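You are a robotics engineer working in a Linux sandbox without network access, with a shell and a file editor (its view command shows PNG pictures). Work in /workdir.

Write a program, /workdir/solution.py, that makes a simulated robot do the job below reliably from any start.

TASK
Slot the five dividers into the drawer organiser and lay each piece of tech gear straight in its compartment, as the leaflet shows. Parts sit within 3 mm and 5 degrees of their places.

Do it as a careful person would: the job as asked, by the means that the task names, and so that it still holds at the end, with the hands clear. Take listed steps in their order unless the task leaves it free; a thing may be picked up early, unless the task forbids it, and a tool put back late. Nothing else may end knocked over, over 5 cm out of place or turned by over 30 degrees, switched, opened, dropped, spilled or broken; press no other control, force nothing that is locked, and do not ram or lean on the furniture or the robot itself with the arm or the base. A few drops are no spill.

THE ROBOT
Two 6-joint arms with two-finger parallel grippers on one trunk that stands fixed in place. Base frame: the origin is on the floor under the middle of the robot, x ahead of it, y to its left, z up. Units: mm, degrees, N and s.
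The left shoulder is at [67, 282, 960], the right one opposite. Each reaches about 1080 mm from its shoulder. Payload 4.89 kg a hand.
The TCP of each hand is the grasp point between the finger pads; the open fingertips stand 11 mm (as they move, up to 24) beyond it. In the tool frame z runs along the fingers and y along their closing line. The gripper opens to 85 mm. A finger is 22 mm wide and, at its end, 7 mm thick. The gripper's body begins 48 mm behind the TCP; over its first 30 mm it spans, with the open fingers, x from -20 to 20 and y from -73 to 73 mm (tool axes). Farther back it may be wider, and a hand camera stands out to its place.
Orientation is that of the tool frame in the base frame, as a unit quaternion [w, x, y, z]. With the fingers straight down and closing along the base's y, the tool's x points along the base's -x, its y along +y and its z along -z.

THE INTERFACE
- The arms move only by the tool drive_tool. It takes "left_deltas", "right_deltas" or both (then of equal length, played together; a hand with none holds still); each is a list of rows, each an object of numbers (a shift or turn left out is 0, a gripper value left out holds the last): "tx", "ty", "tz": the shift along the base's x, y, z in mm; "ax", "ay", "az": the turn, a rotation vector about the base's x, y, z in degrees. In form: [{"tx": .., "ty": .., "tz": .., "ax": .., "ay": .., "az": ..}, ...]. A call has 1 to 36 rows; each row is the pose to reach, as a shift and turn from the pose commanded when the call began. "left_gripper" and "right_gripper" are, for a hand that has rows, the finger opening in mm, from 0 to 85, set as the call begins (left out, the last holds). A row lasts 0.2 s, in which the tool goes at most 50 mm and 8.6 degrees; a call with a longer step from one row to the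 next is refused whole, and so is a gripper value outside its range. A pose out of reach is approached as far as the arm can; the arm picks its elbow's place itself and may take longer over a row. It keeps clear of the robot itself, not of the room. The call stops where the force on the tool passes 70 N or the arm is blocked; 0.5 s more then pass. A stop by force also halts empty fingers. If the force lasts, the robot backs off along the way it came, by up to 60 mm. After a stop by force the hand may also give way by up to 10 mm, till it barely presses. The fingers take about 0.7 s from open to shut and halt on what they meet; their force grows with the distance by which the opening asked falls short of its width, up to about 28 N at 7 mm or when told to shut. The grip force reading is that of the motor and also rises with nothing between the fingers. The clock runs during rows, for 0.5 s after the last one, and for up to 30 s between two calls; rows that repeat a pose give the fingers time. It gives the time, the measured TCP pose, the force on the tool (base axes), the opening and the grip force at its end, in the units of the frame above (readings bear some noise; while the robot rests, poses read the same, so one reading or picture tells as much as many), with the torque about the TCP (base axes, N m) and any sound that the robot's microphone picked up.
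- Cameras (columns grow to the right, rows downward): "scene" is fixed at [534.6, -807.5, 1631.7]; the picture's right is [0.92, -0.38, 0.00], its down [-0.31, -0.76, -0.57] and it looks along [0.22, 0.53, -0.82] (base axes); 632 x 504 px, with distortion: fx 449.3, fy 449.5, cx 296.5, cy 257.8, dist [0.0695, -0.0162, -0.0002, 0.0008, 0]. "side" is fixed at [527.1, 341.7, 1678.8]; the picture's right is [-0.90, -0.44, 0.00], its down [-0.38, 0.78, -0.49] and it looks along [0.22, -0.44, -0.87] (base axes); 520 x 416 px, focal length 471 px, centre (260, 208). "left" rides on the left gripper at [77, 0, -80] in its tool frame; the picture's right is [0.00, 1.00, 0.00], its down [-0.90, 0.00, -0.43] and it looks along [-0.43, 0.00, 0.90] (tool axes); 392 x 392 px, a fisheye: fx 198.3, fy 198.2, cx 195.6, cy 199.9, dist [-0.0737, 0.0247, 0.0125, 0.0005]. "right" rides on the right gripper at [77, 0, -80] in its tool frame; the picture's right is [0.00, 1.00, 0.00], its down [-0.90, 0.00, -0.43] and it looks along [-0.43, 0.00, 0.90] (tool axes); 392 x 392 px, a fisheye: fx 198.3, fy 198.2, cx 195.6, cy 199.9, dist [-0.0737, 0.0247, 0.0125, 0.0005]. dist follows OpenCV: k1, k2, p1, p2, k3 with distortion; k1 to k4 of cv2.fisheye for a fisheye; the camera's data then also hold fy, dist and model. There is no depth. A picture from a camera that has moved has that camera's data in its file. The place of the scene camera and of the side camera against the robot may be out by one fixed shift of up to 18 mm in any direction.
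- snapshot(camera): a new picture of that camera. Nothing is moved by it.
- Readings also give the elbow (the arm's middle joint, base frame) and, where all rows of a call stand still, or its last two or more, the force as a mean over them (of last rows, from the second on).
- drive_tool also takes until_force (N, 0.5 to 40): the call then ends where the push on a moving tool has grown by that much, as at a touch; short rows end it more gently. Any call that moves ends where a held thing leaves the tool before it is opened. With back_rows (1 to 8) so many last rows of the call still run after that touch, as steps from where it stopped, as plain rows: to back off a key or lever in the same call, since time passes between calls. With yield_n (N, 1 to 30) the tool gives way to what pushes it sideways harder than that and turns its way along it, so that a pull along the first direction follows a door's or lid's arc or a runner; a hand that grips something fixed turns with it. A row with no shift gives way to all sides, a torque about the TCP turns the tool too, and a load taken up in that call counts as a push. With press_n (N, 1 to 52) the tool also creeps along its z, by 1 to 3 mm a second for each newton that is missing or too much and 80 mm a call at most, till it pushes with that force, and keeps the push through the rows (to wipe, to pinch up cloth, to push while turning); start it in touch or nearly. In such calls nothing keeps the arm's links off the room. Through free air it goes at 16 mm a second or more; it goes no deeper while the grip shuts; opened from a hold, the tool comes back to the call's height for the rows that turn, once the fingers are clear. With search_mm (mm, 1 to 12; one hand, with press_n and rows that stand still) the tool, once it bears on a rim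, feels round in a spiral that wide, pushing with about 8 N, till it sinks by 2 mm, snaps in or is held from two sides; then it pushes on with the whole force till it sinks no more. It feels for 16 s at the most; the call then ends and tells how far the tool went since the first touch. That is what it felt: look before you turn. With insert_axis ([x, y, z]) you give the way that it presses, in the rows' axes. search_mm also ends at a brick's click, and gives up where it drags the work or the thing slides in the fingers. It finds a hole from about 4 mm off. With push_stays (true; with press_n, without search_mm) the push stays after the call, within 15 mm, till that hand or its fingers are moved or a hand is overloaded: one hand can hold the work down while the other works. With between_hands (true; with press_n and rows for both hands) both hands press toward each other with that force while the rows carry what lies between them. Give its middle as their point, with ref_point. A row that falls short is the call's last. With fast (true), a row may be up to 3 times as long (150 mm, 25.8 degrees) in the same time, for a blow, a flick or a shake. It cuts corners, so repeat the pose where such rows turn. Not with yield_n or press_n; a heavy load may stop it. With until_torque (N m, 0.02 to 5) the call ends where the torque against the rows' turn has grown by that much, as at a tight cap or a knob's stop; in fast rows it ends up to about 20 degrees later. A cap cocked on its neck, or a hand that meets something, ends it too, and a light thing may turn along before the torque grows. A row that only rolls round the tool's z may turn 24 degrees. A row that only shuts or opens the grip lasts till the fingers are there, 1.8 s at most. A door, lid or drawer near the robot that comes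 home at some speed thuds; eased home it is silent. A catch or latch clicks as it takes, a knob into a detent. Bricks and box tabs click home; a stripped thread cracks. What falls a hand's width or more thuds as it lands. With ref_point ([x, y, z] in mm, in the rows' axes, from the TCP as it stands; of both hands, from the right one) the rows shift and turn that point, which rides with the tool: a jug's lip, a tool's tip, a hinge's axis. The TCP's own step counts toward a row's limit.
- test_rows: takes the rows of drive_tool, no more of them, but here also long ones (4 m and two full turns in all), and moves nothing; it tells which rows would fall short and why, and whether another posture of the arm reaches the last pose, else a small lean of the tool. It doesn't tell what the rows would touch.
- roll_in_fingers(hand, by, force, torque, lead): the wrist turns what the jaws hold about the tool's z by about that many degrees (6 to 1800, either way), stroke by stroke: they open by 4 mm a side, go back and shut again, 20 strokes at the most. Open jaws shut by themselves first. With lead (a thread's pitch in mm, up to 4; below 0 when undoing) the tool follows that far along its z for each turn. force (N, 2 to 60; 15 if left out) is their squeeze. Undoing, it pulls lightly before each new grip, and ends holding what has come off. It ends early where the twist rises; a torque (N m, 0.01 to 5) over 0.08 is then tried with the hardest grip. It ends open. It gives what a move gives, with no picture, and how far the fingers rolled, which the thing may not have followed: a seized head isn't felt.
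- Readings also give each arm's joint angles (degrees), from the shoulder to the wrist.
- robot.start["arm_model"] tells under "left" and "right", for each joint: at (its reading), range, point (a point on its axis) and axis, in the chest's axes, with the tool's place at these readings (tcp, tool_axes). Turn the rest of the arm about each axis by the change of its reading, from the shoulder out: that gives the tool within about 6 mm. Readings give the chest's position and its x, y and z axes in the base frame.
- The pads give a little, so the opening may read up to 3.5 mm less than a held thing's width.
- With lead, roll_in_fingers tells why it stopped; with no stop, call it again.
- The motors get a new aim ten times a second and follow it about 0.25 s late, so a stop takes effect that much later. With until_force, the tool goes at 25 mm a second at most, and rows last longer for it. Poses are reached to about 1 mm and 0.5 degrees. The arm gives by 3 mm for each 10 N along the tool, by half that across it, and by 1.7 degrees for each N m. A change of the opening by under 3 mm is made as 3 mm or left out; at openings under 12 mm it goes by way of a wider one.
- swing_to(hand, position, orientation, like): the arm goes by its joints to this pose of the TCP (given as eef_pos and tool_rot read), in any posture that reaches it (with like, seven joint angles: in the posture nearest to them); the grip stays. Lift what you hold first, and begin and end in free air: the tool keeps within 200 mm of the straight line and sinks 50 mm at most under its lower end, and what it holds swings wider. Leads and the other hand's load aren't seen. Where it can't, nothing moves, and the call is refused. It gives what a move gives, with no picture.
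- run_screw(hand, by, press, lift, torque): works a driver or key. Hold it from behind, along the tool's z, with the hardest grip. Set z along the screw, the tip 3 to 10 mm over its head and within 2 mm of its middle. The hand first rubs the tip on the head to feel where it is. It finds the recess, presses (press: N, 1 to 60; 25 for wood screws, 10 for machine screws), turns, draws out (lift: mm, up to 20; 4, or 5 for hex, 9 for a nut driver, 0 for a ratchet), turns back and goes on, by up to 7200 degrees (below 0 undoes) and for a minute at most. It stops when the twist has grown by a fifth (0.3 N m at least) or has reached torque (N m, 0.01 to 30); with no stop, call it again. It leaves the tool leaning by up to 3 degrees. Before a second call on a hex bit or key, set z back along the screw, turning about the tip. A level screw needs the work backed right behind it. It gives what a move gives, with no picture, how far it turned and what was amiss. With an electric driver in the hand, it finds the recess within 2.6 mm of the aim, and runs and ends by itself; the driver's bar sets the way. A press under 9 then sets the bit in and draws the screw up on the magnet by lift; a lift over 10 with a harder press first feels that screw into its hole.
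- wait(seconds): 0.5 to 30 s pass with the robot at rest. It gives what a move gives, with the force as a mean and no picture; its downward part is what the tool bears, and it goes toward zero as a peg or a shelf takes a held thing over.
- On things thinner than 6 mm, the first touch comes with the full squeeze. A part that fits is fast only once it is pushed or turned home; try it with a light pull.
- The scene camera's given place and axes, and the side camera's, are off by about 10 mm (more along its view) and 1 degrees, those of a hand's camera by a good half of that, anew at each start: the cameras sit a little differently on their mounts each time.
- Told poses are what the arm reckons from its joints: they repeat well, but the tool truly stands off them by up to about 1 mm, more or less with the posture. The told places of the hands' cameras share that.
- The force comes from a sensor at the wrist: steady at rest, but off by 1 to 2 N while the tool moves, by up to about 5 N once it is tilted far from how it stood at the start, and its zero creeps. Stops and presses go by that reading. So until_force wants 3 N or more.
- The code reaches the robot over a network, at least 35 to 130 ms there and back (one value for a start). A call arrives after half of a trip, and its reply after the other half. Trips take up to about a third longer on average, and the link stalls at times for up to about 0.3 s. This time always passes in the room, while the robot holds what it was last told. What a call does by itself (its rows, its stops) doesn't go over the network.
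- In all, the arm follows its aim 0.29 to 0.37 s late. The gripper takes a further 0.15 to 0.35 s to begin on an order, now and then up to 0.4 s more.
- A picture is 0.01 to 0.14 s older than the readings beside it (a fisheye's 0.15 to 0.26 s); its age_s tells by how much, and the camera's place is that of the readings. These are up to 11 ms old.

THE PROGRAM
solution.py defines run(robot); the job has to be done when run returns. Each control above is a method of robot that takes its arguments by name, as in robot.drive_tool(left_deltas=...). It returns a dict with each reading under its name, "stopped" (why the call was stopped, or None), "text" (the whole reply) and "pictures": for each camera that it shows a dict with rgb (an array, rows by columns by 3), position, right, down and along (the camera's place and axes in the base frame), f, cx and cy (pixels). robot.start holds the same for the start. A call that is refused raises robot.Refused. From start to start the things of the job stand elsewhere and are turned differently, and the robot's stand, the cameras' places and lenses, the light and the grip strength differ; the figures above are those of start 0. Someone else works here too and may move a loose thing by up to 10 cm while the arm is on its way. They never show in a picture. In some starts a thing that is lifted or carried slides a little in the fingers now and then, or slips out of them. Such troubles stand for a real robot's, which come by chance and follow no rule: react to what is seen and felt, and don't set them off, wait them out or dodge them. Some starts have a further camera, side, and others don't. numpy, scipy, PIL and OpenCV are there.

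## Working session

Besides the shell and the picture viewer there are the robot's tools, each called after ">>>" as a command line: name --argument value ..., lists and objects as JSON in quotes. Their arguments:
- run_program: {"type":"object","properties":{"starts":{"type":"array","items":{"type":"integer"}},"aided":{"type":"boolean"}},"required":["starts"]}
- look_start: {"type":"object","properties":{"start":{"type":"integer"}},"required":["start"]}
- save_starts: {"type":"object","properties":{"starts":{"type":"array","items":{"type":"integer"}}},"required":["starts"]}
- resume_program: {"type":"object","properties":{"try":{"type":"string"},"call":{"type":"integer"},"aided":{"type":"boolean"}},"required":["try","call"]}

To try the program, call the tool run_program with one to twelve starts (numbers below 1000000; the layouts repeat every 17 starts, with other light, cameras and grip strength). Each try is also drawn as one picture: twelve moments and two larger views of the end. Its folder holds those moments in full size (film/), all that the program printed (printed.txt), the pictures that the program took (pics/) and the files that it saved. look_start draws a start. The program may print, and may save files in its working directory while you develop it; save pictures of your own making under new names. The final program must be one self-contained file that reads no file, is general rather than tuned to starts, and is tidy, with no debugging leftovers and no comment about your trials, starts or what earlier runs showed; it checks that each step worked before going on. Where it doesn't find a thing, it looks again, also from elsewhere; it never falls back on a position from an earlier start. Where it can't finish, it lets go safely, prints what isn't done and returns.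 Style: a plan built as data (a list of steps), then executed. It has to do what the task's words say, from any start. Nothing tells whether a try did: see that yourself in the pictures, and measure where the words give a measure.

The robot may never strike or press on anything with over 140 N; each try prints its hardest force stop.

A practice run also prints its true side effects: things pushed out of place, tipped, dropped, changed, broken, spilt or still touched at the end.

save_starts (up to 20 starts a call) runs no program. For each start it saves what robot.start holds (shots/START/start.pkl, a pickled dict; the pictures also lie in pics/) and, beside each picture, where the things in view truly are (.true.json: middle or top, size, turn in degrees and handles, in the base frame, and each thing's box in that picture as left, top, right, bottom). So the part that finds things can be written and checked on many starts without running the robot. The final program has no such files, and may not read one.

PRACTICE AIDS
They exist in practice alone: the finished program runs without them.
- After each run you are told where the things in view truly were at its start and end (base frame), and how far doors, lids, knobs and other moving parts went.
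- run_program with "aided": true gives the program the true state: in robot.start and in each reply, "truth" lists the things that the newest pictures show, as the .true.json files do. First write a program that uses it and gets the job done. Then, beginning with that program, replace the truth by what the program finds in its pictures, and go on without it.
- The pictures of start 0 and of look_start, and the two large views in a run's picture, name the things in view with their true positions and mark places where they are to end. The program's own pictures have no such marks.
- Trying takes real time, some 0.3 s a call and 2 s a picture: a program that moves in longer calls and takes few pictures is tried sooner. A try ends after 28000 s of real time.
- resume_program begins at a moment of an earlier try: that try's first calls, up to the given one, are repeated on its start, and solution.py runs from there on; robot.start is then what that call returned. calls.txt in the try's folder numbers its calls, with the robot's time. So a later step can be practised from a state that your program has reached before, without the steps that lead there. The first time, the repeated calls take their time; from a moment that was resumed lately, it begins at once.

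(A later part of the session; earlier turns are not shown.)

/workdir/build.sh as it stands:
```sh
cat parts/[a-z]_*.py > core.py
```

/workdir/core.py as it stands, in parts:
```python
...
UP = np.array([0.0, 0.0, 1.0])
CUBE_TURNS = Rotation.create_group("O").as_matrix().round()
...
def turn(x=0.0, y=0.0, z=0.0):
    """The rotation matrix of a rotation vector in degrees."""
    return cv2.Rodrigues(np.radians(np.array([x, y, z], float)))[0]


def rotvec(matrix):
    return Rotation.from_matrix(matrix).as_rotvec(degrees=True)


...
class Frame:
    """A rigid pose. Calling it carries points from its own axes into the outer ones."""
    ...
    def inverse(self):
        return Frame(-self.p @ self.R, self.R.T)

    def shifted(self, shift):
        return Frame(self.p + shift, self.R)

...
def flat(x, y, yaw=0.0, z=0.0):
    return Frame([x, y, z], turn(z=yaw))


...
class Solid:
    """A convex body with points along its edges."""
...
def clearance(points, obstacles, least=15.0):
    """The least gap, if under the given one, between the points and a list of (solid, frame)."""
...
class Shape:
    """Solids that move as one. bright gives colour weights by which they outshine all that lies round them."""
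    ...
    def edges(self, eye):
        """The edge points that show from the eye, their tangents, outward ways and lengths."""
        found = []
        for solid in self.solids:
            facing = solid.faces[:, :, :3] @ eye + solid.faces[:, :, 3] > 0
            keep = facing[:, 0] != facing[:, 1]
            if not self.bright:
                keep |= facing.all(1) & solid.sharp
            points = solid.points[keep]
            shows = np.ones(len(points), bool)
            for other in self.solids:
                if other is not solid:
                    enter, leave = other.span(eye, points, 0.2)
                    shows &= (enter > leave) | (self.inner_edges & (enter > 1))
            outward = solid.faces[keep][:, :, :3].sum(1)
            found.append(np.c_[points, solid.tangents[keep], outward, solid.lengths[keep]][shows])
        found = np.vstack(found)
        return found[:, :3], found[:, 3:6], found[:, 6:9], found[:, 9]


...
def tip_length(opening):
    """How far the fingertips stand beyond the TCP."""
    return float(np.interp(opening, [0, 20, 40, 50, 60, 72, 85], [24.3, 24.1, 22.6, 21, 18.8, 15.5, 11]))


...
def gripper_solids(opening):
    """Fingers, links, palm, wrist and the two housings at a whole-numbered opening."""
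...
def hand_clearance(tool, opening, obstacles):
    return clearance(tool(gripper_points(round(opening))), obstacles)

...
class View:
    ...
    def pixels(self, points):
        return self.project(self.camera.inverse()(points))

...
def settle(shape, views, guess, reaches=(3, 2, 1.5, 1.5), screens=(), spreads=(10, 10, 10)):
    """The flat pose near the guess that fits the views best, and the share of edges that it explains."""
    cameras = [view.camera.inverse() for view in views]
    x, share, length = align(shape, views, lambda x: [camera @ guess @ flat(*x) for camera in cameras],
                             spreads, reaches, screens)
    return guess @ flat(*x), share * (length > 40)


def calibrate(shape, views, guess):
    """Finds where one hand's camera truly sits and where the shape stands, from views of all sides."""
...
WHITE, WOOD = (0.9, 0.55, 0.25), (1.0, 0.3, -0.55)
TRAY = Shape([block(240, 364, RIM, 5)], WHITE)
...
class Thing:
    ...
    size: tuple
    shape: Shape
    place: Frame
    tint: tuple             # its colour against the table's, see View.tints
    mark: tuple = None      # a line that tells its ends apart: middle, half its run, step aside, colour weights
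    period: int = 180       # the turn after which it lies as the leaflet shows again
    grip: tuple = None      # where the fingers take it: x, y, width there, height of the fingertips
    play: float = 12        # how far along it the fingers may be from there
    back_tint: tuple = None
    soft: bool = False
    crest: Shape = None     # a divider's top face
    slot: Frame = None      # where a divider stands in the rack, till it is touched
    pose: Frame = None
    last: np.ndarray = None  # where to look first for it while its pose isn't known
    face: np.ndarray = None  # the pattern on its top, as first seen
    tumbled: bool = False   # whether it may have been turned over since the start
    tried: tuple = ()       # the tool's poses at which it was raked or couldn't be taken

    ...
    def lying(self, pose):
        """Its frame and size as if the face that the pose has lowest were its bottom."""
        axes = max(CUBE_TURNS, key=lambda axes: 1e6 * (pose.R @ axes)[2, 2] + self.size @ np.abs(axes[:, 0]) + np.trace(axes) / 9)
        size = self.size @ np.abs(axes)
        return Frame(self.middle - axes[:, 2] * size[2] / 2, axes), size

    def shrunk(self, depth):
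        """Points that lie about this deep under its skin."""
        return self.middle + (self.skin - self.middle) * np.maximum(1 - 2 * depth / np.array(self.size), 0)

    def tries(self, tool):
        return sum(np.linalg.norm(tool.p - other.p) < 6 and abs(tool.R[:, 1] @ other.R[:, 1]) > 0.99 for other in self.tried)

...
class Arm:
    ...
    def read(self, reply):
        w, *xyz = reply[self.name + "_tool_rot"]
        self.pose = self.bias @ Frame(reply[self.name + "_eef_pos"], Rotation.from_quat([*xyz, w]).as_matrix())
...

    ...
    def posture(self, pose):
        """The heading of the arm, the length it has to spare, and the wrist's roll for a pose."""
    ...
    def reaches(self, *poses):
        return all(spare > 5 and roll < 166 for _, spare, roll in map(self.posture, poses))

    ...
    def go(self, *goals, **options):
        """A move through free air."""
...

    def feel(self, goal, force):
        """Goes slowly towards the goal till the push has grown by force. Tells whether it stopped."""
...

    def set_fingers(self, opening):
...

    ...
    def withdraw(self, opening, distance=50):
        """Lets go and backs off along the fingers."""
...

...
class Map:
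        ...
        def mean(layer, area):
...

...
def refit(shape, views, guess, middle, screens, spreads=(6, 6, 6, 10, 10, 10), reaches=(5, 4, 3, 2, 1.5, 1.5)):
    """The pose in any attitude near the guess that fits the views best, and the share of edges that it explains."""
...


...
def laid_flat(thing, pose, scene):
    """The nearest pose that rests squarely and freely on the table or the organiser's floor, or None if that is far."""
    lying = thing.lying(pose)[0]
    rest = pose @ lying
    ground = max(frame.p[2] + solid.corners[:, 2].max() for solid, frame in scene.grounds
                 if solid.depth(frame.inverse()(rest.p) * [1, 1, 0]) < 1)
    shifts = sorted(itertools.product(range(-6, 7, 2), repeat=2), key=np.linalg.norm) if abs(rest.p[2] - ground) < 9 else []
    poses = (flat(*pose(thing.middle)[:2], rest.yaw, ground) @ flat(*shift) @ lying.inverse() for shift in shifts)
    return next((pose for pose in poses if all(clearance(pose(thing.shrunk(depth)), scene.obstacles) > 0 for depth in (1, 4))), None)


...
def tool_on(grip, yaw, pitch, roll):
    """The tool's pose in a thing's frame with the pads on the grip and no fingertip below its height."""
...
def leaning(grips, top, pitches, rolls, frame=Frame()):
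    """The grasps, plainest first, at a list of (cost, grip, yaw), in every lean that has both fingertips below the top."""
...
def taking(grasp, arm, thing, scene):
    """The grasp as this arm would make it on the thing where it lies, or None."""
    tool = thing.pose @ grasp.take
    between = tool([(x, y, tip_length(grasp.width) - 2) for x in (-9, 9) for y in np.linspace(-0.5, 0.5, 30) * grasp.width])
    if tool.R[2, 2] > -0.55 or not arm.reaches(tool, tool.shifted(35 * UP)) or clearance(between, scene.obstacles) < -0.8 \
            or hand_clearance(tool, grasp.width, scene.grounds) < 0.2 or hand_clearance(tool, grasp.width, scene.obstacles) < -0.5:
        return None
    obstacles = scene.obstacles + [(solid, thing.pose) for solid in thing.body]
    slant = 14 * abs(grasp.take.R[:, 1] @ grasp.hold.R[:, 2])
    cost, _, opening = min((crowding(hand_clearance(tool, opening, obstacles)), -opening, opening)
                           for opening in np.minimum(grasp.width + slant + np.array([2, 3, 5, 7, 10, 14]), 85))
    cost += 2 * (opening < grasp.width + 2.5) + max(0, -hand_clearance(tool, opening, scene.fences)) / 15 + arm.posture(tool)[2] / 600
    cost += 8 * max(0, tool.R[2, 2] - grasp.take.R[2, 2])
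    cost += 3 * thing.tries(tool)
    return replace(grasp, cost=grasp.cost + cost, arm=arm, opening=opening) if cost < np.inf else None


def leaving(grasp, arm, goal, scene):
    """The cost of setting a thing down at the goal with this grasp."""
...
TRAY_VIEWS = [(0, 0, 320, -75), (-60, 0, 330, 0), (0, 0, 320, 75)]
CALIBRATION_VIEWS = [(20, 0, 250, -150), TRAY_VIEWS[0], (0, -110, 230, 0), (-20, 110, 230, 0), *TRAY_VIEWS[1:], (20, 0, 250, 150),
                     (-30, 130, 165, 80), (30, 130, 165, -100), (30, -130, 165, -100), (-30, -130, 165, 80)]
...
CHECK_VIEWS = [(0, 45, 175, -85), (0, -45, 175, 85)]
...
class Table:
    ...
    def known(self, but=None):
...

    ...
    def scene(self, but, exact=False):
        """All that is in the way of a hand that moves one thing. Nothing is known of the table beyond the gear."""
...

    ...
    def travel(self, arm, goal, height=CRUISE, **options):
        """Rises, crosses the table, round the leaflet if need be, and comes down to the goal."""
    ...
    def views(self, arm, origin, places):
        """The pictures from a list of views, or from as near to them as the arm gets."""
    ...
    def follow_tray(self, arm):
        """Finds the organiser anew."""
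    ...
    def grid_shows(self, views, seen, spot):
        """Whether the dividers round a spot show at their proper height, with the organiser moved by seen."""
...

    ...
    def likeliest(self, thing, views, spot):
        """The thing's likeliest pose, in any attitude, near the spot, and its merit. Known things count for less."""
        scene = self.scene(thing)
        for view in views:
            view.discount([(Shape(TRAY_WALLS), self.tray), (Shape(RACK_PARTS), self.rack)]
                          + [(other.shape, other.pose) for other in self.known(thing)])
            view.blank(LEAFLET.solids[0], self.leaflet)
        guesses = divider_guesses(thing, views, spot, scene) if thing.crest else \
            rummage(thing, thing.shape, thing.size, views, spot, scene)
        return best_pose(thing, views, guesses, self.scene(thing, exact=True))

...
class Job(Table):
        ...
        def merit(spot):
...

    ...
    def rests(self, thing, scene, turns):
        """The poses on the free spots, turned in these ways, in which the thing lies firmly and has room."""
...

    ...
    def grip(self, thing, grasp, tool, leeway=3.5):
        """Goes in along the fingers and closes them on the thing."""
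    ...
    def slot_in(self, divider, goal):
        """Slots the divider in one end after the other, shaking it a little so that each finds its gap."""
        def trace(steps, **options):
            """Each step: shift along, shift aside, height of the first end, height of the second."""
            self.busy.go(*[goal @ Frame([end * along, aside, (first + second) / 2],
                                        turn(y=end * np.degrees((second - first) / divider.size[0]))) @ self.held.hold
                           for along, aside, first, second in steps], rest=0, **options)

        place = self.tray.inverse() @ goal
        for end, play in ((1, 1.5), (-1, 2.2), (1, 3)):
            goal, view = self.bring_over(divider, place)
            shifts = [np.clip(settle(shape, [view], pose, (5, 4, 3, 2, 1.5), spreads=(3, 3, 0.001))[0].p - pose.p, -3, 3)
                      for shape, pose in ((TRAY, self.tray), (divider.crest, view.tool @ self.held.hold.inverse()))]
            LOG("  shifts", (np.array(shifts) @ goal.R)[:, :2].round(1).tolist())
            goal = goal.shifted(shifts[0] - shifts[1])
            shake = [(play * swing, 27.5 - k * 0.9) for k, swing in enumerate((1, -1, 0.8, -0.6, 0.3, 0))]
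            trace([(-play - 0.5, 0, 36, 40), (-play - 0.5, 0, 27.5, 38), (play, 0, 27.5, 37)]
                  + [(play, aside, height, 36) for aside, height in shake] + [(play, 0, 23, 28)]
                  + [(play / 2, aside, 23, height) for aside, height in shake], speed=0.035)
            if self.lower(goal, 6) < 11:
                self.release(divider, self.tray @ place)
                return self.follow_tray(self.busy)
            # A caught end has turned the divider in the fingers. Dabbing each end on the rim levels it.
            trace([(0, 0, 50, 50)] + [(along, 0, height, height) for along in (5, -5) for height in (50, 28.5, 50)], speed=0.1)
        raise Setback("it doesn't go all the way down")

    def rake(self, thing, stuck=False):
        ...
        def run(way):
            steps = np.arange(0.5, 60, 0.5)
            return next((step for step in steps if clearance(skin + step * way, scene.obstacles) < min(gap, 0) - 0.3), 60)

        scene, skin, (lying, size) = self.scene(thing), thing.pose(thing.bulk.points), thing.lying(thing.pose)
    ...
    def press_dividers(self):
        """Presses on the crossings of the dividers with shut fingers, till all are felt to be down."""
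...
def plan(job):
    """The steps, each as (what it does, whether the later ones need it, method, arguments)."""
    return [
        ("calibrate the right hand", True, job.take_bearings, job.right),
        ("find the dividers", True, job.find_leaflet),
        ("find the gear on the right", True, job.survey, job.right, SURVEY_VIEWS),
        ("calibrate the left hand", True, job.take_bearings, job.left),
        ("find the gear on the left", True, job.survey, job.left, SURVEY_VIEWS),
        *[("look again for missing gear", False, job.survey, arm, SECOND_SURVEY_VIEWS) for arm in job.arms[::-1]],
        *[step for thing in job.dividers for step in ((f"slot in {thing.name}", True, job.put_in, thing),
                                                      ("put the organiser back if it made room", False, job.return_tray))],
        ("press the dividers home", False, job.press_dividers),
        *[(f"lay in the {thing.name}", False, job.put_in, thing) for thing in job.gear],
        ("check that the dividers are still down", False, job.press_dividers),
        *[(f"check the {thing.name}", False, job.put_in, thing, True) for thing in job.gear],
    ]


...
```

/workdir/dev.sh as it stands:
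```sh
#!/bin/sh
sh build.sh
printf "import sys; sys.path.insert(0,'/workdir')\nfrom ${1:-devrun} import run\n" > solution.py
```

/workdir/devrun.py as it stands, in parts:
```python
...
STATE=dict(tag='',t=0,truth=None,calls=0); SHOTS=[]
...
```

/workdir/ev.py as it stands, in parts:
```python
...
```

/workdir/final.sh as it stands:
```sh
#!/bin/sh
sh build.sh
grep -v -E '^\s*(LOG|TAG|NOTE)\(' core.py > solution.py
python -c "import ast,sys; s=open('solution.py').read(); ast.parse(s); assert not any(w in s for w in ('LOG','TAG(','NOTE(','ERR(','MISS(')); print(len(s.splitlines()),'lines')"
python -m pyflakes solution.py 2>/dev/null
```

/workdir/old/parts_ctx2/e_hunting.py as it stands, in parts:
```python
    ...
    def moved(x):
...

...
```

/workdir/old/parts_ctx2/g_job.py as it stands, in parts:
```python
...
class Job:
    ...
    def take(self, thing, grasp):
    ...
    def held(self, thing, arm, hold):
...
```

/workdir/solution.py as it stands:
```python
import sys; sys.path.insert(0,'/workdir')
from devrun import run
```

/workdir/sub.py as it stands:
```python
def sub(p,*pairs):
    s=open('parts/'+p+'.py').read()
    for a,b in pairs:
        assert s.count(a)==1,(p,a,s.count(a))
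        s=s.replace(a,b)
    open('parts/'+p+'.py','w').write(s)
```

```bash
cd /workdir; for r in 044_start8 044_start14; do grep -E "jam|press|hunt|rake|narrow|SETBACK|GAVE|end," runs/$r/log.txt | cut -c1-150 | sed 's/  */ /g'; done; python t43.py 044_start8 044_start14; python ev.py 044_start8 044_start14
```

```text
[269] press [-0.2 -0.1 -0.1 -0.1 0. 0. ]
[377] narrow 33.6 0.1
[378] CHAOS jam 35.5
[394] SETBACK it slipped out of the fingers
[406] hunt [ 733. -130. 739.] -> [-11.1 121.9 46.1] [-0.1 -0.99 0.08] 64 merit 0.91 truth None
[436] narrow 32.9 0.1
[452] SETBACK it slipped out of the fingers
[463] hunt [771. 73. 739.] -> [ 77.6 281.8 10.5] [ 0. -0. 1.] 150 merit 1.53 truth [-1.1 -0.2 0.1] -0
[477] narrow 32.9 0.0
[478] CHAOS jam 34.8
[495] SETBACK it slipped out of the fingers
[506] hunt [ 742. -318. 739.] -> [ 3.1 -114.6 17. ] [-0. 0. 1.] -39 merit 1.59 truth None
[516] narrow 32.9 0.0
[621] press [ 0. 0. -0.1 -0.2 0. -0.2]
[707] end, cpu 188 pictures 212 t 2045.1
[266] press [ 0. -0.2 -0.2 -0.1 -0.1 -0.2]
[354] narrow 33.9 0.1
[355] CHAOS jam 35.7
[371] SETBACK it slipped out of the fingers
[384] hunt [ 716. -186. 739.] -> [ 0.8 39.7 22. ] [-0. -0. 1.] -90 merit 1.56 truth None
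[384] rake right [-0.1 -7.5 -0. ] [ 717.9 -157.2 802.1]
[400] hunt [ 718. -178. 739.] -> [ 0.8 33. 22. ] [-0. 0. 1.] -91 merit 1.56 truth None
[411] SETBACK it slipped out of the fingers
[423] hunt [ 657. -162. 739.] -> [-43.9 84.1 48.8] [-0.15 -0.05 0.99] 175 merit 1.0 truth [-1.3 0.9 -1.2] -0 tilt 9 vs 9
[434] narrow 32.8 0.0
[454] narrow 33.1 0.0
[455] CHAOS jam 35.1
[496] narrow 33.1 0.0
[513] SETBACK it slipped out of the fingers
[524] hunt [ 651. -311. 739.] -> [-82.3 -88.5 34. ] [ 1. 0. -0.] -154 merit 1.13 truth [ 0.7 -0.3 -0.8] 32 tilt 90 vs 90
[650] press [ 0.1 -0.1 0. -0.2 -0.2 -0.1]
[734] end, cpu 185 pictures 219 t 2089.0
044_start8 
044_start14 
044_start8 carton 1.3/0 carton 0.6/0 mouse 0.4/0 case 1.1/0 clamp 0.8/0 safe 0.8/0 camera 1.2/0 bank 1.1/0 tripod 0.6/0 microp 1.3/0
044_start14 carton 0.3/0 carton 1.0/0 mouse 1.8/0 case 1.3/0 clamp 0.9/0 safe 0.9/0 camera 0.9/0 bank 1.6/0 tripod 1.0/0 microp 2.0/1
```

```bash
cd /workdir && for r in 043_start4 043_start8 043_start15 044_start8 044_start14; do echo $r $(ls -tr --time-style=+%H:%M -l runs/$r/pics | sed -n '2p;$p' | awk '{print $6}') $(stat -c %y runs/$r/log.txt runs/$r/shots.pkl runs/$r/film.png | cut -c12-16) birth $(stat -c %w runs/$r/log.txt | cut -c12-16); done; uptime; df -h /workdir | tail -1
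```

```text
043_start4 00:00 00:00 21:14 21:14 00:00 birth 20:22
043_start8 00:00 00:00 22:47 22:47 00:00 birth 20:23
043_start15 00:00 00:00 21:19 21:19 00:00 birth 20:23
044_start8 00:00 00:00 01:01 01:01 00:00 birth 00:39
044_start14 00:00 00:00 01:02 01:02 00:00 birth 00:39
 02:11:55 up 1 day,  2:00,  0 users,  load average: 0.00, 0.00, 0.00
/dev/vda        252G  7.3G   74G   9% /
```

```bash
cd /workdir && cat > exp11.py <<'E'
"""dividers, then lift some and press them home"""
import devrun, core, numpy as np
from core import *
LOG=devrun.LOG
def state(job,what):
    v=job.views(job.right,job.tray@flat(75,32),CHECK_VIEWS)
    LOG(what,[(t['centre'][2]-758,t.get('tilt',0)) for t in devrun.STATE['truth'] if 'divider' in t['name']],job.grid_shows(v,Frame(),job.tray([75,32,4])))
def lift(job,x,y,yaw,h):
    arm=job.right; tool=job.tray@tool_on((x,y,4,20),yaw,0,0)
    job.travel(arm,tool.shifted(30*UP),opening=20); arm.feel(tool,6); arm.set_fingers(0)
    arm.go(tool.shifted(h*UP),speed=0.1); arm.withdraw(20); state(job,'lifted')
    job.follow_tray(arm); job.press_dividers(); state(job,'pressed'); job.follow_tray(arm)
_plan=core.plan
core.plan=lambda job:[s for s in _plan(job) if s[0].startswith(('calibrate the right','find the div','slot'))]+[('lift',False,lift,job,*a) for a in ((32,122,90,12),(80,64.4,0,18),(-32,-32,90,10))]
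run=devrun.run
E
mv chaos.json chaos_last.json; sh dev.sh exp11
```

```text
(no output)
```

>>> run_program --starts '[8]' --aided true

```text
start 8: the program ran to its end; ended at 958 s after 351 calls; force stops 0; side effects: none; picture: runs/045_start8/film.png
truly, at the start (base frame, mm): drawer organiser middle [730.0, -218.0, 757.0], turned -85.0 degrees; long divider middle [890.0, -210.0, 758.0], turned -90.0 degrees; long divider middle [914.0, -210.0, 758.0], turned -90.0 degrees; short divider middle [938.0, -210.0, 758.0], turned -90.0 degrees; short divider middle [962.0, -210.0, 758.0], turned -90.0 degrees; short divider middle [986.0, -210.0, 758.0], turned -90.0 degrees; pink travel mouse middle [671.0, -501.0, 755.0], turned -92.0 degrees; green clip microphone carton middle [781.0, 38.0, 757.0], turned -178.0 degrees; purple power bank middle [936.0, 213.0, 752.0], turned -5.0 degrees; mini shotgun microphone middle [778.0, -564.0, 757.0], turned 9.0 degrees; white watch strap carton middle [667.0, 77.0, 752.0], turned -127.0 degrees; folded red tripod middle [968.0, -524.0, 753.0], turned -61.0 degrees; blue phone clamp middle [752.0, 204.0, 756.0], turned 57.0 degrees; orange battery case middle [861.0, -471.0, 750.0], turned -88.0 degrees; grey action camera middle [670.0, -630.0, 761.0], turned 73.0 degrees; yellow card safe middle [904.0, 49.0, 750.0], turned 116.0 degrees
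truly, at the end (base frame, mm): drawer organiser middle [730.0, -219.0, 757.0], turned -85.0 degrees; long divider middle [698.0, -222.0, 758.0], turned -85.0 degrees; long divider middle [762.0, -216.0, 758.0], turned -85.0 degrees; short divider middle [724.0, -155.0, 758.0], turned -175.0 degrees; short divider middle [730.0, -219.0, 758.0], turned -175.0 degrees; short divider middle [736.0, -284.0, 758.0], turned 5.0 degrees; pink travel mouse middle [671.0, -501.0, 755.0], turned -92.0 degrees; green clip microphone carton middle [781.0, 38.0, 757.0], turned -178.0 degrees; purple power bank middle [936.0, 213.0, 752.0], turned -5.0 degrees; mini shotgun microphone middle [778.0, -564.0, 757.0], turned 9.0 degrees; white watch strap carton middle [667.0, 77.0, 752.0], turned -127.0 degrees; folded red tripod middle [968.0, -524.0, 753.0], turned -61.0 degrees; blue phone clamp middle [752.0, 204.0, 756.0], turned 57.0 degrees; orange battery case middle [861.0, -471.0, 750.0], turned -88.0 degrees; grey action camera middle [670.0, -630.0, 761.0], turned 73.0 degrees; yellow card safe middle [904.0, 49.0, 750.0], turned 116.0 degrees
Not in place: green carton, white carton, mouse, battery case, charger, phone clamp, card safe, earbud case, action camera, power bank, tripod, microphone
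```

```bash
cd /workdir; grep -E "press|lifted|TRAY|STOP|GAVE|Error" runs/045_start8/log.txt | cut -c1-170 | tail -32
```

```text
[66]   TRAY [-0.4 -0.5  0. ] 0.05 0.98
[100]   TRAY [-0.  -0.2  0. ] -0.04 1.0
[136]   TRAY [-0.2  0.1  0. ] 0.01 0.98
[171]   TRAY [0.  0.3 0. ] -0.03 1.0
[206]   TRAY [ 0.6 -0.2  0. ] 0.15 0.99
[224] lifted [(0.0, 0), (0.0, 0), (0.0, 0), (0.0, 0), (0.0, 0)] True
[232]   TRAY [-0.1  0.1  0. ] -0.02 0.98
[245]   press [0.2 0.3 0.2 0.  0.2 0.4]
[250] pressed [(0.0, 0), (0.0, 0), (0.0, 0), (0.0, 0), (0.0, 0)] True
[258]   TRAY [0. 0. 0.] 0.06 0.98
[269] lifted [(0.0, 0), (0.0, 0), (0.0, 0), (0.0, 0), (0.0, 0)] True
[277]   TRAY [ 0.  -0.5  0. ] -0.07 1.0
[290]   press [0.  0.3 0.3 0.2 0.3 0.1]
[295] pressed [(0.0, 0), (0.0, 0), (0.0, 0), (0.0, 0), (0.0, 0)] True
[303]   TRAY [ 0.1 -0.   0. ] -0.01 0.98
[315] lifted [(0.0, 0), (0.0, 0), (0.0, 0), (0.0, 0), (0.0, 0)] True
[323]   TRAY [-0.7 -0.   0. ] 0.05 0.99
[336]   press [0.1 0.1 0.2 0.2 0.2 0.1]
[341] pressed [(0.0, 0), (0.0, 0), (0.0, 0), (0.0, 0), (0.0, 0)] True
[349]   TRAY [0.2 0.1 0. ] -0.03 0.98
```

```bash
cd /workdir; cp core.py old/core_ctx9a.py; sh final.sh; awk 'length>120 {print length": "FNR": "$0}' solution.py | cut -c1-200; python - <<'E'
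import ast,re,collections
s=open('solution.py').read(); t=ast.parse(s)
words=collections.Counter(re.findall(r'[A-Za-z_]\w*',s))
print('once:',[w for n in ast.walk(t) for w in ([n.name] if isinstance(n,(ast.FunctionDef,ast.ClassDef)) else [a.asname or a.name for a in n.names] if isinstance(n,(ast.Import,ast.ImportFrom)) else [n.id] if isinstance(n,ast.Name) and isinstance(n.ctx,ast.Store) else [n.attr] if isinstance(n,ast.Attribute) and isinstance(n.ctx,ast.Store) else []) if words[w]==1])
for f in ast.walk(t):
    if isinstance(f,ast.FunctionDef):
        st={n.id for n in ast.walk(f) if isinstance(n,ast.Name) and isinstance(n.ctx,ast.Store)}|{a.arg for a in f.args.args}
        ld={n.id for n in ast.walk(f) if isinstance(n,ast.Name) and isinstance(n.ctx,ast.Load)}
        if st-ld-{'_','self'}: print(f.name,st-ld-{'_','self'})
E
grep -n -i -E "\b(run|trial|start|seed|debug|todo)\b" solution.py | grep -E '#|"""' | cut -c1-170
```

```text
1805 lines
130: 499:         axes = max(CUBE_TURNS, key=lambda axes: 1e6 * (pose.R @ axes)[2, 2] + self.size @ np.abs(axes[:, 0]) + np.trace(axes) / 9)
125: 508:         return sum(np.linalg.norm(tool.p - other.p) < 6 and abs(tool.R[:, 1] @ other.R[:, 1]) > 0.99 for other in self.tried)
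121: 555: LEAFLET = Shape([Solid([(x + t, y, z) for x, z in ((0, 0), (148, 257)) for t in (0, 1) for y in (-210, 210)], 6)], WHITE)
124: 577:     stations = [(-47.5, 2.5, 9.7), (-45, 10.2, 14.3), (-39, 18.3, 21.2), (-30, 24.4, 26), (-18, 28, 30.7), (-3, 25.5, 31.4),
127: 580:              Solid([(x, side * y, z) for x, y in ((-33, 22.2), (-19, 28.2), (7, 25)) for side in (-1, 1) for z in (12, 15.5)])]
125: 608:               ((-15, 3, 42), (0, 3, 0), (9, 0, 0), (1, -1, 0)), 360, (-11, 3, 26, 18), play=1, back_tint=(0.3, -0.04, -0.9)),
128: 728:             self.aim = Frame(0.6 * self.aim.p + 0.4 * self.pose.p, turn(*0.4 * rotvec(self.pose.R @ self.aim.R.T)) @ self.aim.R)
125: 893:             both, seen, known = (np.mean(shown * a * b) for a, b in ((detail, thing.face), (detail,) * 2, (thing.face,) * 2))
127: 917:     """The likeliest poses, in any attitude, of a shape that is all or part of the thing, in the free room round the centre."""
133: 976:         pose = refit(Shape([piece]), views, guess, divider.middle, (), (0.1 + 6 * (1 - np.abs(guess.R[:, 0]))).tolist() + [8] * 3)[0]
122: 980:             column, row = np.clip(view.pixels(pose(points + shifts[:, None])).round().astype(int), 0, len(view.rgb) - 1).T
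130: 989:         screens = [(solid, frame) for solid, frame in scene.obstacles if clearance(guess(thing.skin[::9]), [(solid, frame)]) < 15]
131: 1001:     flips = [about(thing.middle, Frame(R=axes)) for axes in CUBE_TURNS if np.abs(thing.size @ np.abs(axes) - thing.size).max() < 8]
128: 1003:     resting = [laid_flat(thing, pose, scene) for pose in [fits[0][1] @ flip for flip in flips] + [pose for _, pose in fits[1:]]]
124: 1015:     shifts = sorted(itertools.product(range(-6, 7, 2), repeat=2), key=np.linalg.norm) if abs(rest.p[2] - ground) < 9 else []
133: 1017:     return next((pose for pose in poses if all(clearance(pose(thing.shrunk(depth)), scene.obstacles) > 0 for depth in (1, 4))), None)
123: 1060:     """The grasps, plainest first, at a list of (cost, grip, yaw), in every lean that has both fingertips below the top."""
126: 1062:                          frame @ tool_on(grip, yaw + flip, pitch, roll), frame @ tool_on(grip, yaw + flip, pitch, 0), grip[2])
121: 1096:     return leaning([way for way in grips if way[1] and way[1][2] < 70], size[2], range(-45, 46, 15), (-12, 0, 12), lying)
124: 1107:     between = tool([(x, y, tip_length(grasp.width) - 2) for x in (-9, 9) for y in np.linspace(-0.5, 0.5, 30) * grasp.width])
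123: 1108:     if tool.R[2, 2] > -0.55 or not arm.reaches(tool, tool.shifted(35 * UP)) or clearance(between, scene.obstacles) < -0.8 \
131: 1109:             or hand_clearance(tool, grasp.width, scene.grounds) < 0.2 or hand_clearance(tool, grasp.width, scene.obstacles) < -0.5:
134: 1115:     cost += 2 * (opening < grasp.width + 2.5) + max(0, -hand_clearance(tool, opening, scene.fences)) / 15 + arm.posture(tool)[2] / 600
121: 1147:     ahead, across = first.hold.R[:, 2] + second.hold.R[:, 2], (second.hold.R[:, 2] - first.hold.R[:, 2]) * first.arm.side
125: 1150:     for (still, opening), (moving, room) in itertools.permutations(((first.hold, first.width), (second.hold, second.width))):
140: 1167:     seconds = [(grasp.cost + extra + leaving(grasp, taker, goal, scene), replace(grasp, arm=taker, opening=min(grasp.width + 20, 85)), goal)
123: 1171:     moves = [Move(first.cost + cost, [first, second], goal) for first in firsts for cost, second, goal in seconds.values()]
130: 1202: CALIBRATION_VIEWS = [(20, 0, 250, -150), TRAY_VIEWS[0], (0, -110, 230, 0), (-20, 110, 230, 0), *TRAY_VIEWS[1:], (20, 0, 250, 150),
127: 1230:                      + [(solid, thing.pose) for thing in self.known(but) for solid in (thing.body if exact else [thing.bulk])],
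124: 1302:             views = self.views(arm, guess, [(x, y + 30 * arm.side, z, heading + yaw) for x, y, z, yaw in CALIBRATION_VIEWS])
127: 1354:         guess = search(LEAFLET, views, flat(990, self.tray.p[1], 0, self.tray.p[2]), (40, 150), 5, (-3, 0, 3), screens=screens)
128: 1432:         for spot in [np.r_[thing.last[:2], self.tray.p[2]], *sorted(spots, key=lambda spot: np.linalg.norm(spot - thing.last))]:
121: 1462:             return min(np.linalg.norm(edges - spot.p[:2], axis=1).min(), 110) - np.linalg.norm(spot.p - self.tray.p) / 20
145: 1465:         return [max((flat(x, self.tray.p[1] + side * y, 0, self.tray.p[2]) for x in range(680, 861, 15) for y in range(240, 391, 15)), key=merit)
123: 1477:         return sorted(((2 - 2 * pose.R[2, 2], pose) for pose in self.rests(thing, scene, turns)), key=lambda goal: goal[0])
125: 1480:         """The best move towards the thing's place: straight there, or by way of the table or the other hand. May be None."""
132: 1500:         exchanges = [best_exchange(giver, taker, thing, lying, goals, scene, spot) for giver, taker in (self.arms, self.arms[::-1])]
123: 1548:         """Carries the thing over a place in the organiser, following that if it has moved. Gives the goal and the view."""
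121: 1604:             shifts = [np.clip(settle(shape, [view], pose, (5, 4, 3, 2, 1.5), spreads=(3, 3, 0.001))[0].p - pose.p, -3, 3)
127: 1615:             trace([(0, 0, 50, 50)] + [(along, 0, height, height) for along in (5, -5) for height in (50, 28.5, 50)], speed=0.1)
122: 1626:             return next((step for step in steps if clearance(skin + step * way, scene.obstacles) < min(gap, 0) - 0.3), 60)
123: 1724:                 costs = [(cost + leaving(self.held, arm, goal, scene), goal) for cost, goal in self.anywhere(thing, scene)]
123: 1785:                                                       ("put the organiser back if it made room", False, job.return_tray))],
once: ['__call__', '__matmul__', '__post_init__']
search {'score'}
find_leaflet {'share'}
476:    mark: tuple = None      # a line that tells its ends apart: middle, half its run, step aside, colour weights
487:    tumbled: bool = False   # whether it may have been turned over since the start
683:        """The poses of the rows from start to goal; the wrist rolls the way that its range allows."""
```

```bash
cd /workdir && grep -h "leaflet" runs/0{38,39,40,41,42,43,44}_*/log.txt | sed 's/\[[0-9]*\] leaflet//; s/  */ /g' | awk '{print $2,$(NF-1),substr($NF,1,4)}' | paste -s -d';'
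python - <<'E'
from sub import sub
sub('c_things',
("""        axes = max(CUBE_TURNS, key=lambda axes: 1e6 * (pose.R @ axes)[2, 2] + self.size @ np.abs(axes[:, 0]) + np.trace(axes) / 9)
""","""        def merit(axes):
            return 1e6 * (pose.R @ axes)[2, 2] + self.size @ np.abs(axes[:, 0]) + np.trace(axes) / 9

        axes = max(CUBE_TURNS, key=merit)
"""),
("""        return sum(np.linalg.norm(tool.p - other.p) < 6 and abs(tool.R[:, 1] @ other.R[:, 1]) > 0.99 for other in self.tried)
""","""        \"\"\"How often much the same pose of the tool has been tried on it.\"\"\"
        return sum(np.linalg.norm(tool.p - other.p) < 6 and abs(tool.R[:, 1] @ other.R[:, 1]) > 0.99
                   for other in self.tried)
"""),
("""LEAFLET = Shape([Solid([(x + t, y, z) for x, z in ((0, 0), (148, 257)) for t in (0, 1) for y in (-210, 210)], 6)], WHITE)
""","""LEAFLET_SHEET = Solid([(x + t, y, z) for x, z in ((0, 0), (148, 257)) for t in (0, 1) for y in (-210, 210)], 6)
LEAFLET = Shape([LEAFLET_SHEET], WHITE)
"""),
("""(-18, 28, 30.7), (-3, 25.5, 31.4),
                (14,""","""(-18, 28, 30.7),
                (-3, 25.5, 31.4), (14,"""),
("""             Solid([(x, side * y, z) for x, y in ((-33, 22.2), (-19, 28.2), (7, 25)) for side in (-1, 1) for z in (12, 15.5)])]
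""","""             Solid([(x, side * y, z) for x, y in ((-33, 22.2), (-19, 28.2), (7, 25))
                    for side in (-1, 1) for z in (12, 15.5)])]
"""),
("(-11, 3, 26, 18), play=1, back_tint=(0.3, -0.04, -0.9))","(-11, 3, 26, 18), play=1,\n              back_tint=(0.3, -0.04, -0.9))"),
("    back_tint: tuple = None\n","    back_tint: tuple = None  # the colour of a side that shows only if it has fallen over\n"))
sub('d_arm',("""            self.aim = Frame(0.6 * self.aim.p + 0.4 * self.pose.p, turn(*0.4 * rotvec(self.pose.R @ self.aim.R.T)) @ self.aim.R)
""","""            twist = rotvec(self.pose.R @ self.aim.R.T)
            self.aim = Frame(0.6 * self.aim.p + 0.4 * self.pose.p, turn(*0.4 * twist) @ self.aim.R)
"""))
sub('e_hunting',("""            both, seen, known = (np.mean(shown * a * b) for a, b in ((detail, thing.face), (detail,) * 2, (thing.face,) * 2))
""","""            seen, both, known = (np.mean(shown * power) for power in (detail ** 2, detail * thing.face, thing.face ** 2))
""".replace("seen, both, known = (np.mean(shown * power) for power in (detail ** 2, detail * thing.face, thing.face ** 2))","powers = detail ** 2, detail * thing.face, thing.face ** 2\n            seen, both, known = (np.mean(shown * power) for power in powers)")),
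("The likeliest poses, in any attitude, of a shape that is all or part of the thing, in the free room round the centre.","The likeliest poses, in any attitude, of a shape that is all or part of the thing, round the centre."),
("""        pose = refit(Shape([piece]), views, guess, divider.middle, (), (0.1 + 6 * (1 - np.abs(guess.R[:, 0]))).tolist() + [8] * 3)[0]
""","""        spreads = np.r_[0.1 + 6 * (1 - np.abs(guess.R[:, 0])), 8, 8, 8]
        pose, _ = refit(Shape([piece]), views, guess, divider.middle, (), spreads)
"""),
("""            column, row = np.clip(view.pixels(pose(points + shifts[:, None])).round().astype(int), 0, len(view.rgb) - 1).T
""","""            pixels = view.pixels(pose(points + shifts[:, None]))
            column, row = np.clip(pixels.round().astype(int), 0, len(view.rgb) - 1).T
"""),
("""        screens = [(solid, frame) for solid, frame in scene.obstacles if clearance(guess(thing.skin[::9]), [(solid, frame)]) < 15]
""","""        screens = [obstacle for obstacle in scene.obstacles if clearance(guess(thing.skin[::9]), [obstacle]) < 15]
"""),
("""Frame(R=axes)) for axes in CUBE_TURNS if np.abs(thing""","""Frame(R=axes)) for axes in CUBE_TURNS
             if np.abs(thing"""),
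("""    resting = [laid_flat(thing, pose, scene) for pose in [fits[0][1] @ flip for flip in flips] + [pose for _, pose in fits[1:]]]
""","""    favourites = [fits[0][1] @ flip for flip in flips] + [pose for _, pose in fits[1:]]
    resting = [laid_flat(thing, pose, scene) for pose in favourites]
"""),
('''"""The nearest pose that rests squarely and freely on the table or the organiser's floor, or None if that is far."""''','''"""The nearest pose that rests squarely and freely on the table or the organiser's floor, if that is near."""'''),
("""    shifts = sorted(itertools.product(range(-6, 7, 2), repeat=2), key=np.linalg.norm) if abs(rest.p[2] - ground) < 9 else []
    poses = (flat(*pose(thing.middle)[:2], rest.yaw, ground) @ flat(*shift) @ lying.inverse() for shift in shifts)
    return next((pose for pose in poses if all(clearance(pose(thing.shrunk(depth)), scene.obstacles) > 0 for depth in (1, 4))), None)
""","""    if abs(rest.p[2] - ground) < 9:
        for shift in sorted(itertools.product(range(-6, 7, 2), repeat=2), key=np.linalg.norm):
            laid = flat(*pose(thing.middle)[:2], rest.yaw, ground) @ flat(*shift) @ lying.inverse()
            if all(clearance(laid(thing.shrunk(depth)), scene.obstacles) > 0 for depth in (1, 4)):
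                return laid
    return None
"""))
sub('f_grasps',("The grasps, plainest first, at a list of (cost, grip, yaw), in every lean that has both fingertips below the top.","The grasps, plainest first, at a list of (cost, grip, yaw), in every lean with both fingertips below the top."),
("""                         frame @ tool_on(grip, yaw + flip, pitch, roll), frame @ tool_on(grip, yaw + flip, pitch, 0), grip[2])
""","""                         frame @ tool_on(grip, yaw + flip, pitch, roll),
                         frame @ tool_on(grip, yaw + flip, pitch, 0), grip[2])
"""),
("""    return leaning([way for way in grips if way[1] and way[1][2] < 70], size[2], range(-45, 46, 15), (-12, 0, 12), lying)
""","""    grips = [(cost, grip, yaw) for cost, grip, yaw in grips if grip and grip[2] < 70]
    return leaning(grips, size[2], range(-45, 46, 15), (-12, 0, 12), lying)
"""),
("""    tool = thing.pose @ grasp.take
    between = tool([(x, y, tip_length(grasp.width) - 2) for x in (-9, 9) for y in np.linspace(-0.5, 0.5, 30) * grasp.width])
    if tool.R[2, 2] > -0.55 or not arm.reaches(tool, tool.shifted(35 * UP)) or clearance(between, scene.obstacles) < -0.8 \\
            or hand_clearance(tool, grasp.width, scene.grounds) < 0.2 or hand_clearance(tool, grasp.width, scene.obstacles) < -0.5:
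        return None
""","""    tool, tip = thing.pose @ grasp.take, tip_length(grasp.width)
    between = tool([(x, y, tip - 2) for x in (-9, 9) for y in np.linspace(-0.5, 0.5, 30) * grasp.width])
    if (tool.R[2, 2] > -0.55 or not arm.reaches(tool, tool.shifted(35 * UP))
            or clearance(between, scene.obstacles) < -0.8
            or hand_clearance(tool, grasp.width, scene.grounds) < 0.2
            or hand_clearance(tool, grasp.width, scene.obstacles) < -0.5):
        return None
"""),
("""    cost += 2 * (opening < grasp.width + 2.5) + max(0, -hand_clearance(tool, opening, scene.fences)) / 15 + arm.posture(tool)[2] / 600
    cost += 8 * max(0, tool.R[2, 2] - grasp.take.R[2, 2])
    cost += 3 * thing.tries(tool)
""","""    cost += 2 * (opening < grasp.width + 2.5) + max(0, -hand_clearance(tool, opening, scene.fences)) / 15
    cost += arm.posture(tool)[2] / 600 + 8 * max(0, tool.R[2, 2] - grasp.take.R[2, 2]) + 3 * thing.tries(tool)
"""),
("""    ahead, across = first.hold.R[:, 2] + second.hold.R[:, 2], (second.hold.R[:, 2] - first.hold.R[:, 2]) * first.arm.side
""","""    ahead = first.hold.R[:, 2] + second.hold.R[:, 2]
    across = (second.hold.R[:, 2] - first.hold.R[:, 2]) * first.arm.side
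"""),
("""    for (still, opening), (moving, room) in itertools.permutations(((first.hold, first.width), (second.hold, second.width))):
        obstacles = [(solid, still) for solid in gripper_solids(round(opening))]
        if any(hand_clearance(moving @ Frame([0, 0, -back]), min(room + wider, 85), obstacles) < 5
""","""    for still, moving in ((first, second), (second, first)):
        obstacles = [(solid, still.hold) for solid in gripper_solids(round(still.width))]
        if any(hand_clearance(moving.hold @ Frame([0, 0, -back]), min(moving.width + wider, 85), obstacles) < 5
"""),
("""    seconds = [(grasp.cost + extra + leaving(grasp, taker, goal, scene), replace(grasp, arm=taker, opening=min(grasp.width + 20, 85)), goal)
""","""    seconds = [(grasp.cost + extra + leaving(grasp, taker, goal, scene),
                replace(grasp, arm=taker, opening=min(grasp.width + 20, 85)), goal)
"""),
("""[first, second], goal) for first in firsts for cost, second""","""[first, second], goal)
             for first in firsts for cost, second"""))
sub('g_job',("""(-20, 110, 230, 0), *TRAY_VIEWS[1:], (20, 0, 250, 150),
                     (-30, 130, 165, 80), (30, 130, 165, -100), (30,""","""(-20, 110, 230, 0), *TRAY_VIEWS[1:],
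                     (20, 0, 250, 150), (-30, 130, 165, 80), (30, 130, 165, -100),
                     (30,"""),
("""for thing in self.known(but) for solid in (thing.body""","""for thing in self.known(but)
                        for solid in (thing.body"""),
("""            views = self.views(arm, guess, [(x, y + 30 * arm.side, z, heading + yaw) for x, y, z, yaw in CALIBRATION_VIEWS])
            mount, tray, share = calibrate(TRAY, views, guess)
""","""            places = [(x, y + 30 * arm.side, z, heading + yaw) for x, y, z, yaw in CALIBRATION_VIEWS]
            mount, tray, share = calibrate(TRAY, self.views(arm, guess, places), guess)
"""),
("LEAFLET.solids[0]","LEAFLET_SHEET"),
("""        found = []
        for spot in [np.r_[thing.last[:2], self.tray.p[2]], *sorted(spots, key=lambda spot: np.linalg.norm(spot - thing.last))]:
""","""        spots.sort(key=lambda spot: np.linalg.norm(spot - thing.last))
        found = []
        for spot in [np.r_[thing.last[:2], self.tray.p[2]], *spots]:
"""))
sub('h_job',("""            return min(np.linalg.norm(edges - spot.p[:2], axis=1).min(), 110) - np.linalg.norm(spot.p - self.tray.p) / 20
""","""            room = np.linalg.norm(edges - spot.p[:2], axis=1).min()
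            return min(room, 110) - np.linalg.norm(spot.p - self.tray.p) / 20
"""),
("""        return [max((flat(x, self.tray.p[1] + side * y, 0, self.tray.p[2]) for x in range(680, 861, 15) for y in range(240, 391, 15)), key=merit)
""","""        grid = list(itertools.product(range(680, 861, 15), range(240, 391, 15)))
        return [max((flat(x, self.tray.p[1] + side * y, 0, self.tray.p[2]) for x, y in grid), key=merit)
"""),
("""        return sorted(((2 - 2 * pose.R[2, 2], pose) for pose in self.rests(thing, scene, turns)), key=lambda goal: goal[0])
""","""        goals = [(2 - 2 * pose.R[2, 2], pose) for pose in self.rests(thing, scene, turns)]
        return sorted(goals, key=lambda goal: goal[0])
"""),
("The best move towards the thing's place: straight there, or by way of the table or the other hand. May be None.","The best move, if any, towards the thing's place: straight there, or by the table or the other hand."),
("""goals, scene, spot) for giver, taker in""","""goals, scene, spot)
                     for giver, taker in"""),
("Carries the thing over a place in the organiser, following that if it has moved. Gives the goal and the view.","Carries the thing over a place in the organiser, following that if it has moved. Gives goal and view."),
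("""            shifts = [np.clip(settle(shape, [view], pose, (5, 4, 3, 2, 1.5), spreads=(3, 3, 0.001))[0].p - pose.p, -3, 3)
                      for shape, pose in ((TRAY, self.tray), (divider.crest, view.tool @ self.held.hold.inverse()))]
""","""            shifts = [settle(shape, [view], pose, (5, 4, 3, 2, 1.5), spreads=(3, 3, 0.001))[0].p - pose.p
                      for shape, pose in ((TRAY, self.tray), (divider.crest, view.tool @ self.held.hold.inverse()))]
"""),
("goal = goal.shifted(shifts[0] - shifts[1])","goal = goal.shifted(np.subtract(*np.clip(shifts, -3, 3)))"),
("""            trace([(0, 0, 50, 50)] + [(along, 0, height, height) for along in (5, -5) for height in (50, 28.5, 50)], speed=0.1)
""","""            dabs = [(along, 0, height, height) for along in (5, -5) for height in (50, 28.5, 50)]
            trace([(0, 0, 50, 50), *dabs], speed=0.1)
"""),
("""            steps = np.arange(0.5, 60, 0.5)
            return next((step for step in steps if clearance(skin + step * way, scene.obstacles) < min(gap, 0) - 0.3), 60)
""","""            return next((step for step in np.arange(0.5, 60, 0.5)
                         if clearance(skin + step * way, scene.obstacles) < min(gap, 0) - 0.3), 60)
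"""),
("""goal, scene), goal) for cost, goal in self.anywhere""","""goal, scene), goal)
                         for cost, goal in self.anywhere"""),
("""        *[step for thing in job.dividers for step in ((f"slot in {thing.name}", True, job.put_in, thing),
                                                      ("put the organiser back if it made room", False, job.return_tray))],
""","""        *[step for thing in job.dividers for step in (
            (f"slot in {thing.name}", True, job.put_in, thing),
            ("put the organiser back if it made room", False, job.return_tray))],
"""))
E
sh final.sh; awk 'length>120 {print length": "FNR": "$0}' solution.py | cut -c1-200
```

```text
-215.7 -0.06 0.88;-112.2 -0.01 0.90;-215.9 -0.18 0.88;-214.5 -0.19 0.92;-219.9 -0.3 0.81;-161.5 -0.06 0.92;-218.3 -0.13 0.88;-212.4 -0.02 0.77;-113.5 -0.1 0.83;-116. 0.11 0.91;-215.5 0.01 0.92;-113.6 -0.07 0.85;-113.6 -0.07 0.89;-213.1 -0.07 0.79;-215.7 0.02 0.94;-215.7 -0.12 0.90;-101.9 -0.1 0.80;-199.1 0.19 0.87;-213.2 -0.14 0.81;-199.1 0.19 0.85
1838 lines
127: 1379:         guess = search(LEAFLET, views, flat(990, self.tray.p[1], 0, self.tray.p[2]), (40, 150), 5, (-3, 0, 3), screens=screens)
```

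```bash
cd /workdir && wc -l parts/*.py solution.py && cat final.sh build.sh dev.sh && grep -n "find_leaflet" -n parts/*.py
```

```text
   245 parts/a_geometry.py
   207 parts/b_vision.py
   172 parts/c_things.py
   139 parts/d_arm.py
   117 parts/e_finding.py
   156 parts/e_hunting.py
   181 parts/f_grasps.py
   272 parts/g_job.py
   386 parts/h_job.py
  1838 solution.py
  3713 total
#!/bin/sh
sh build.sh
grep -v -E '^\s*(LOG|TAG|NOTE)\(' core.py > solution.py
python -c "import ast,sys; s=open('solution.py').read(); ast.parse(s); assert not any(w in s for w in ('LOG','TAG(','NOTE(','ERR(','MISS(')); print(len(s.splitlines()),'lines')"
python -m pyflakes solution.py 2>/dev/null
cat parts/[a-z]_*.py > core.py
#!/bin/sh
sh build.sh
printf "import sys; sys.path.insert(0,'/workdir')\nfrom ${1:-devrun} import run\n" > solution.py
parts/g_job.py:166:    def find_leaflet(self):
parts/h_job.py:358:        ("find the dividers", True, job.find_leaflet),
```

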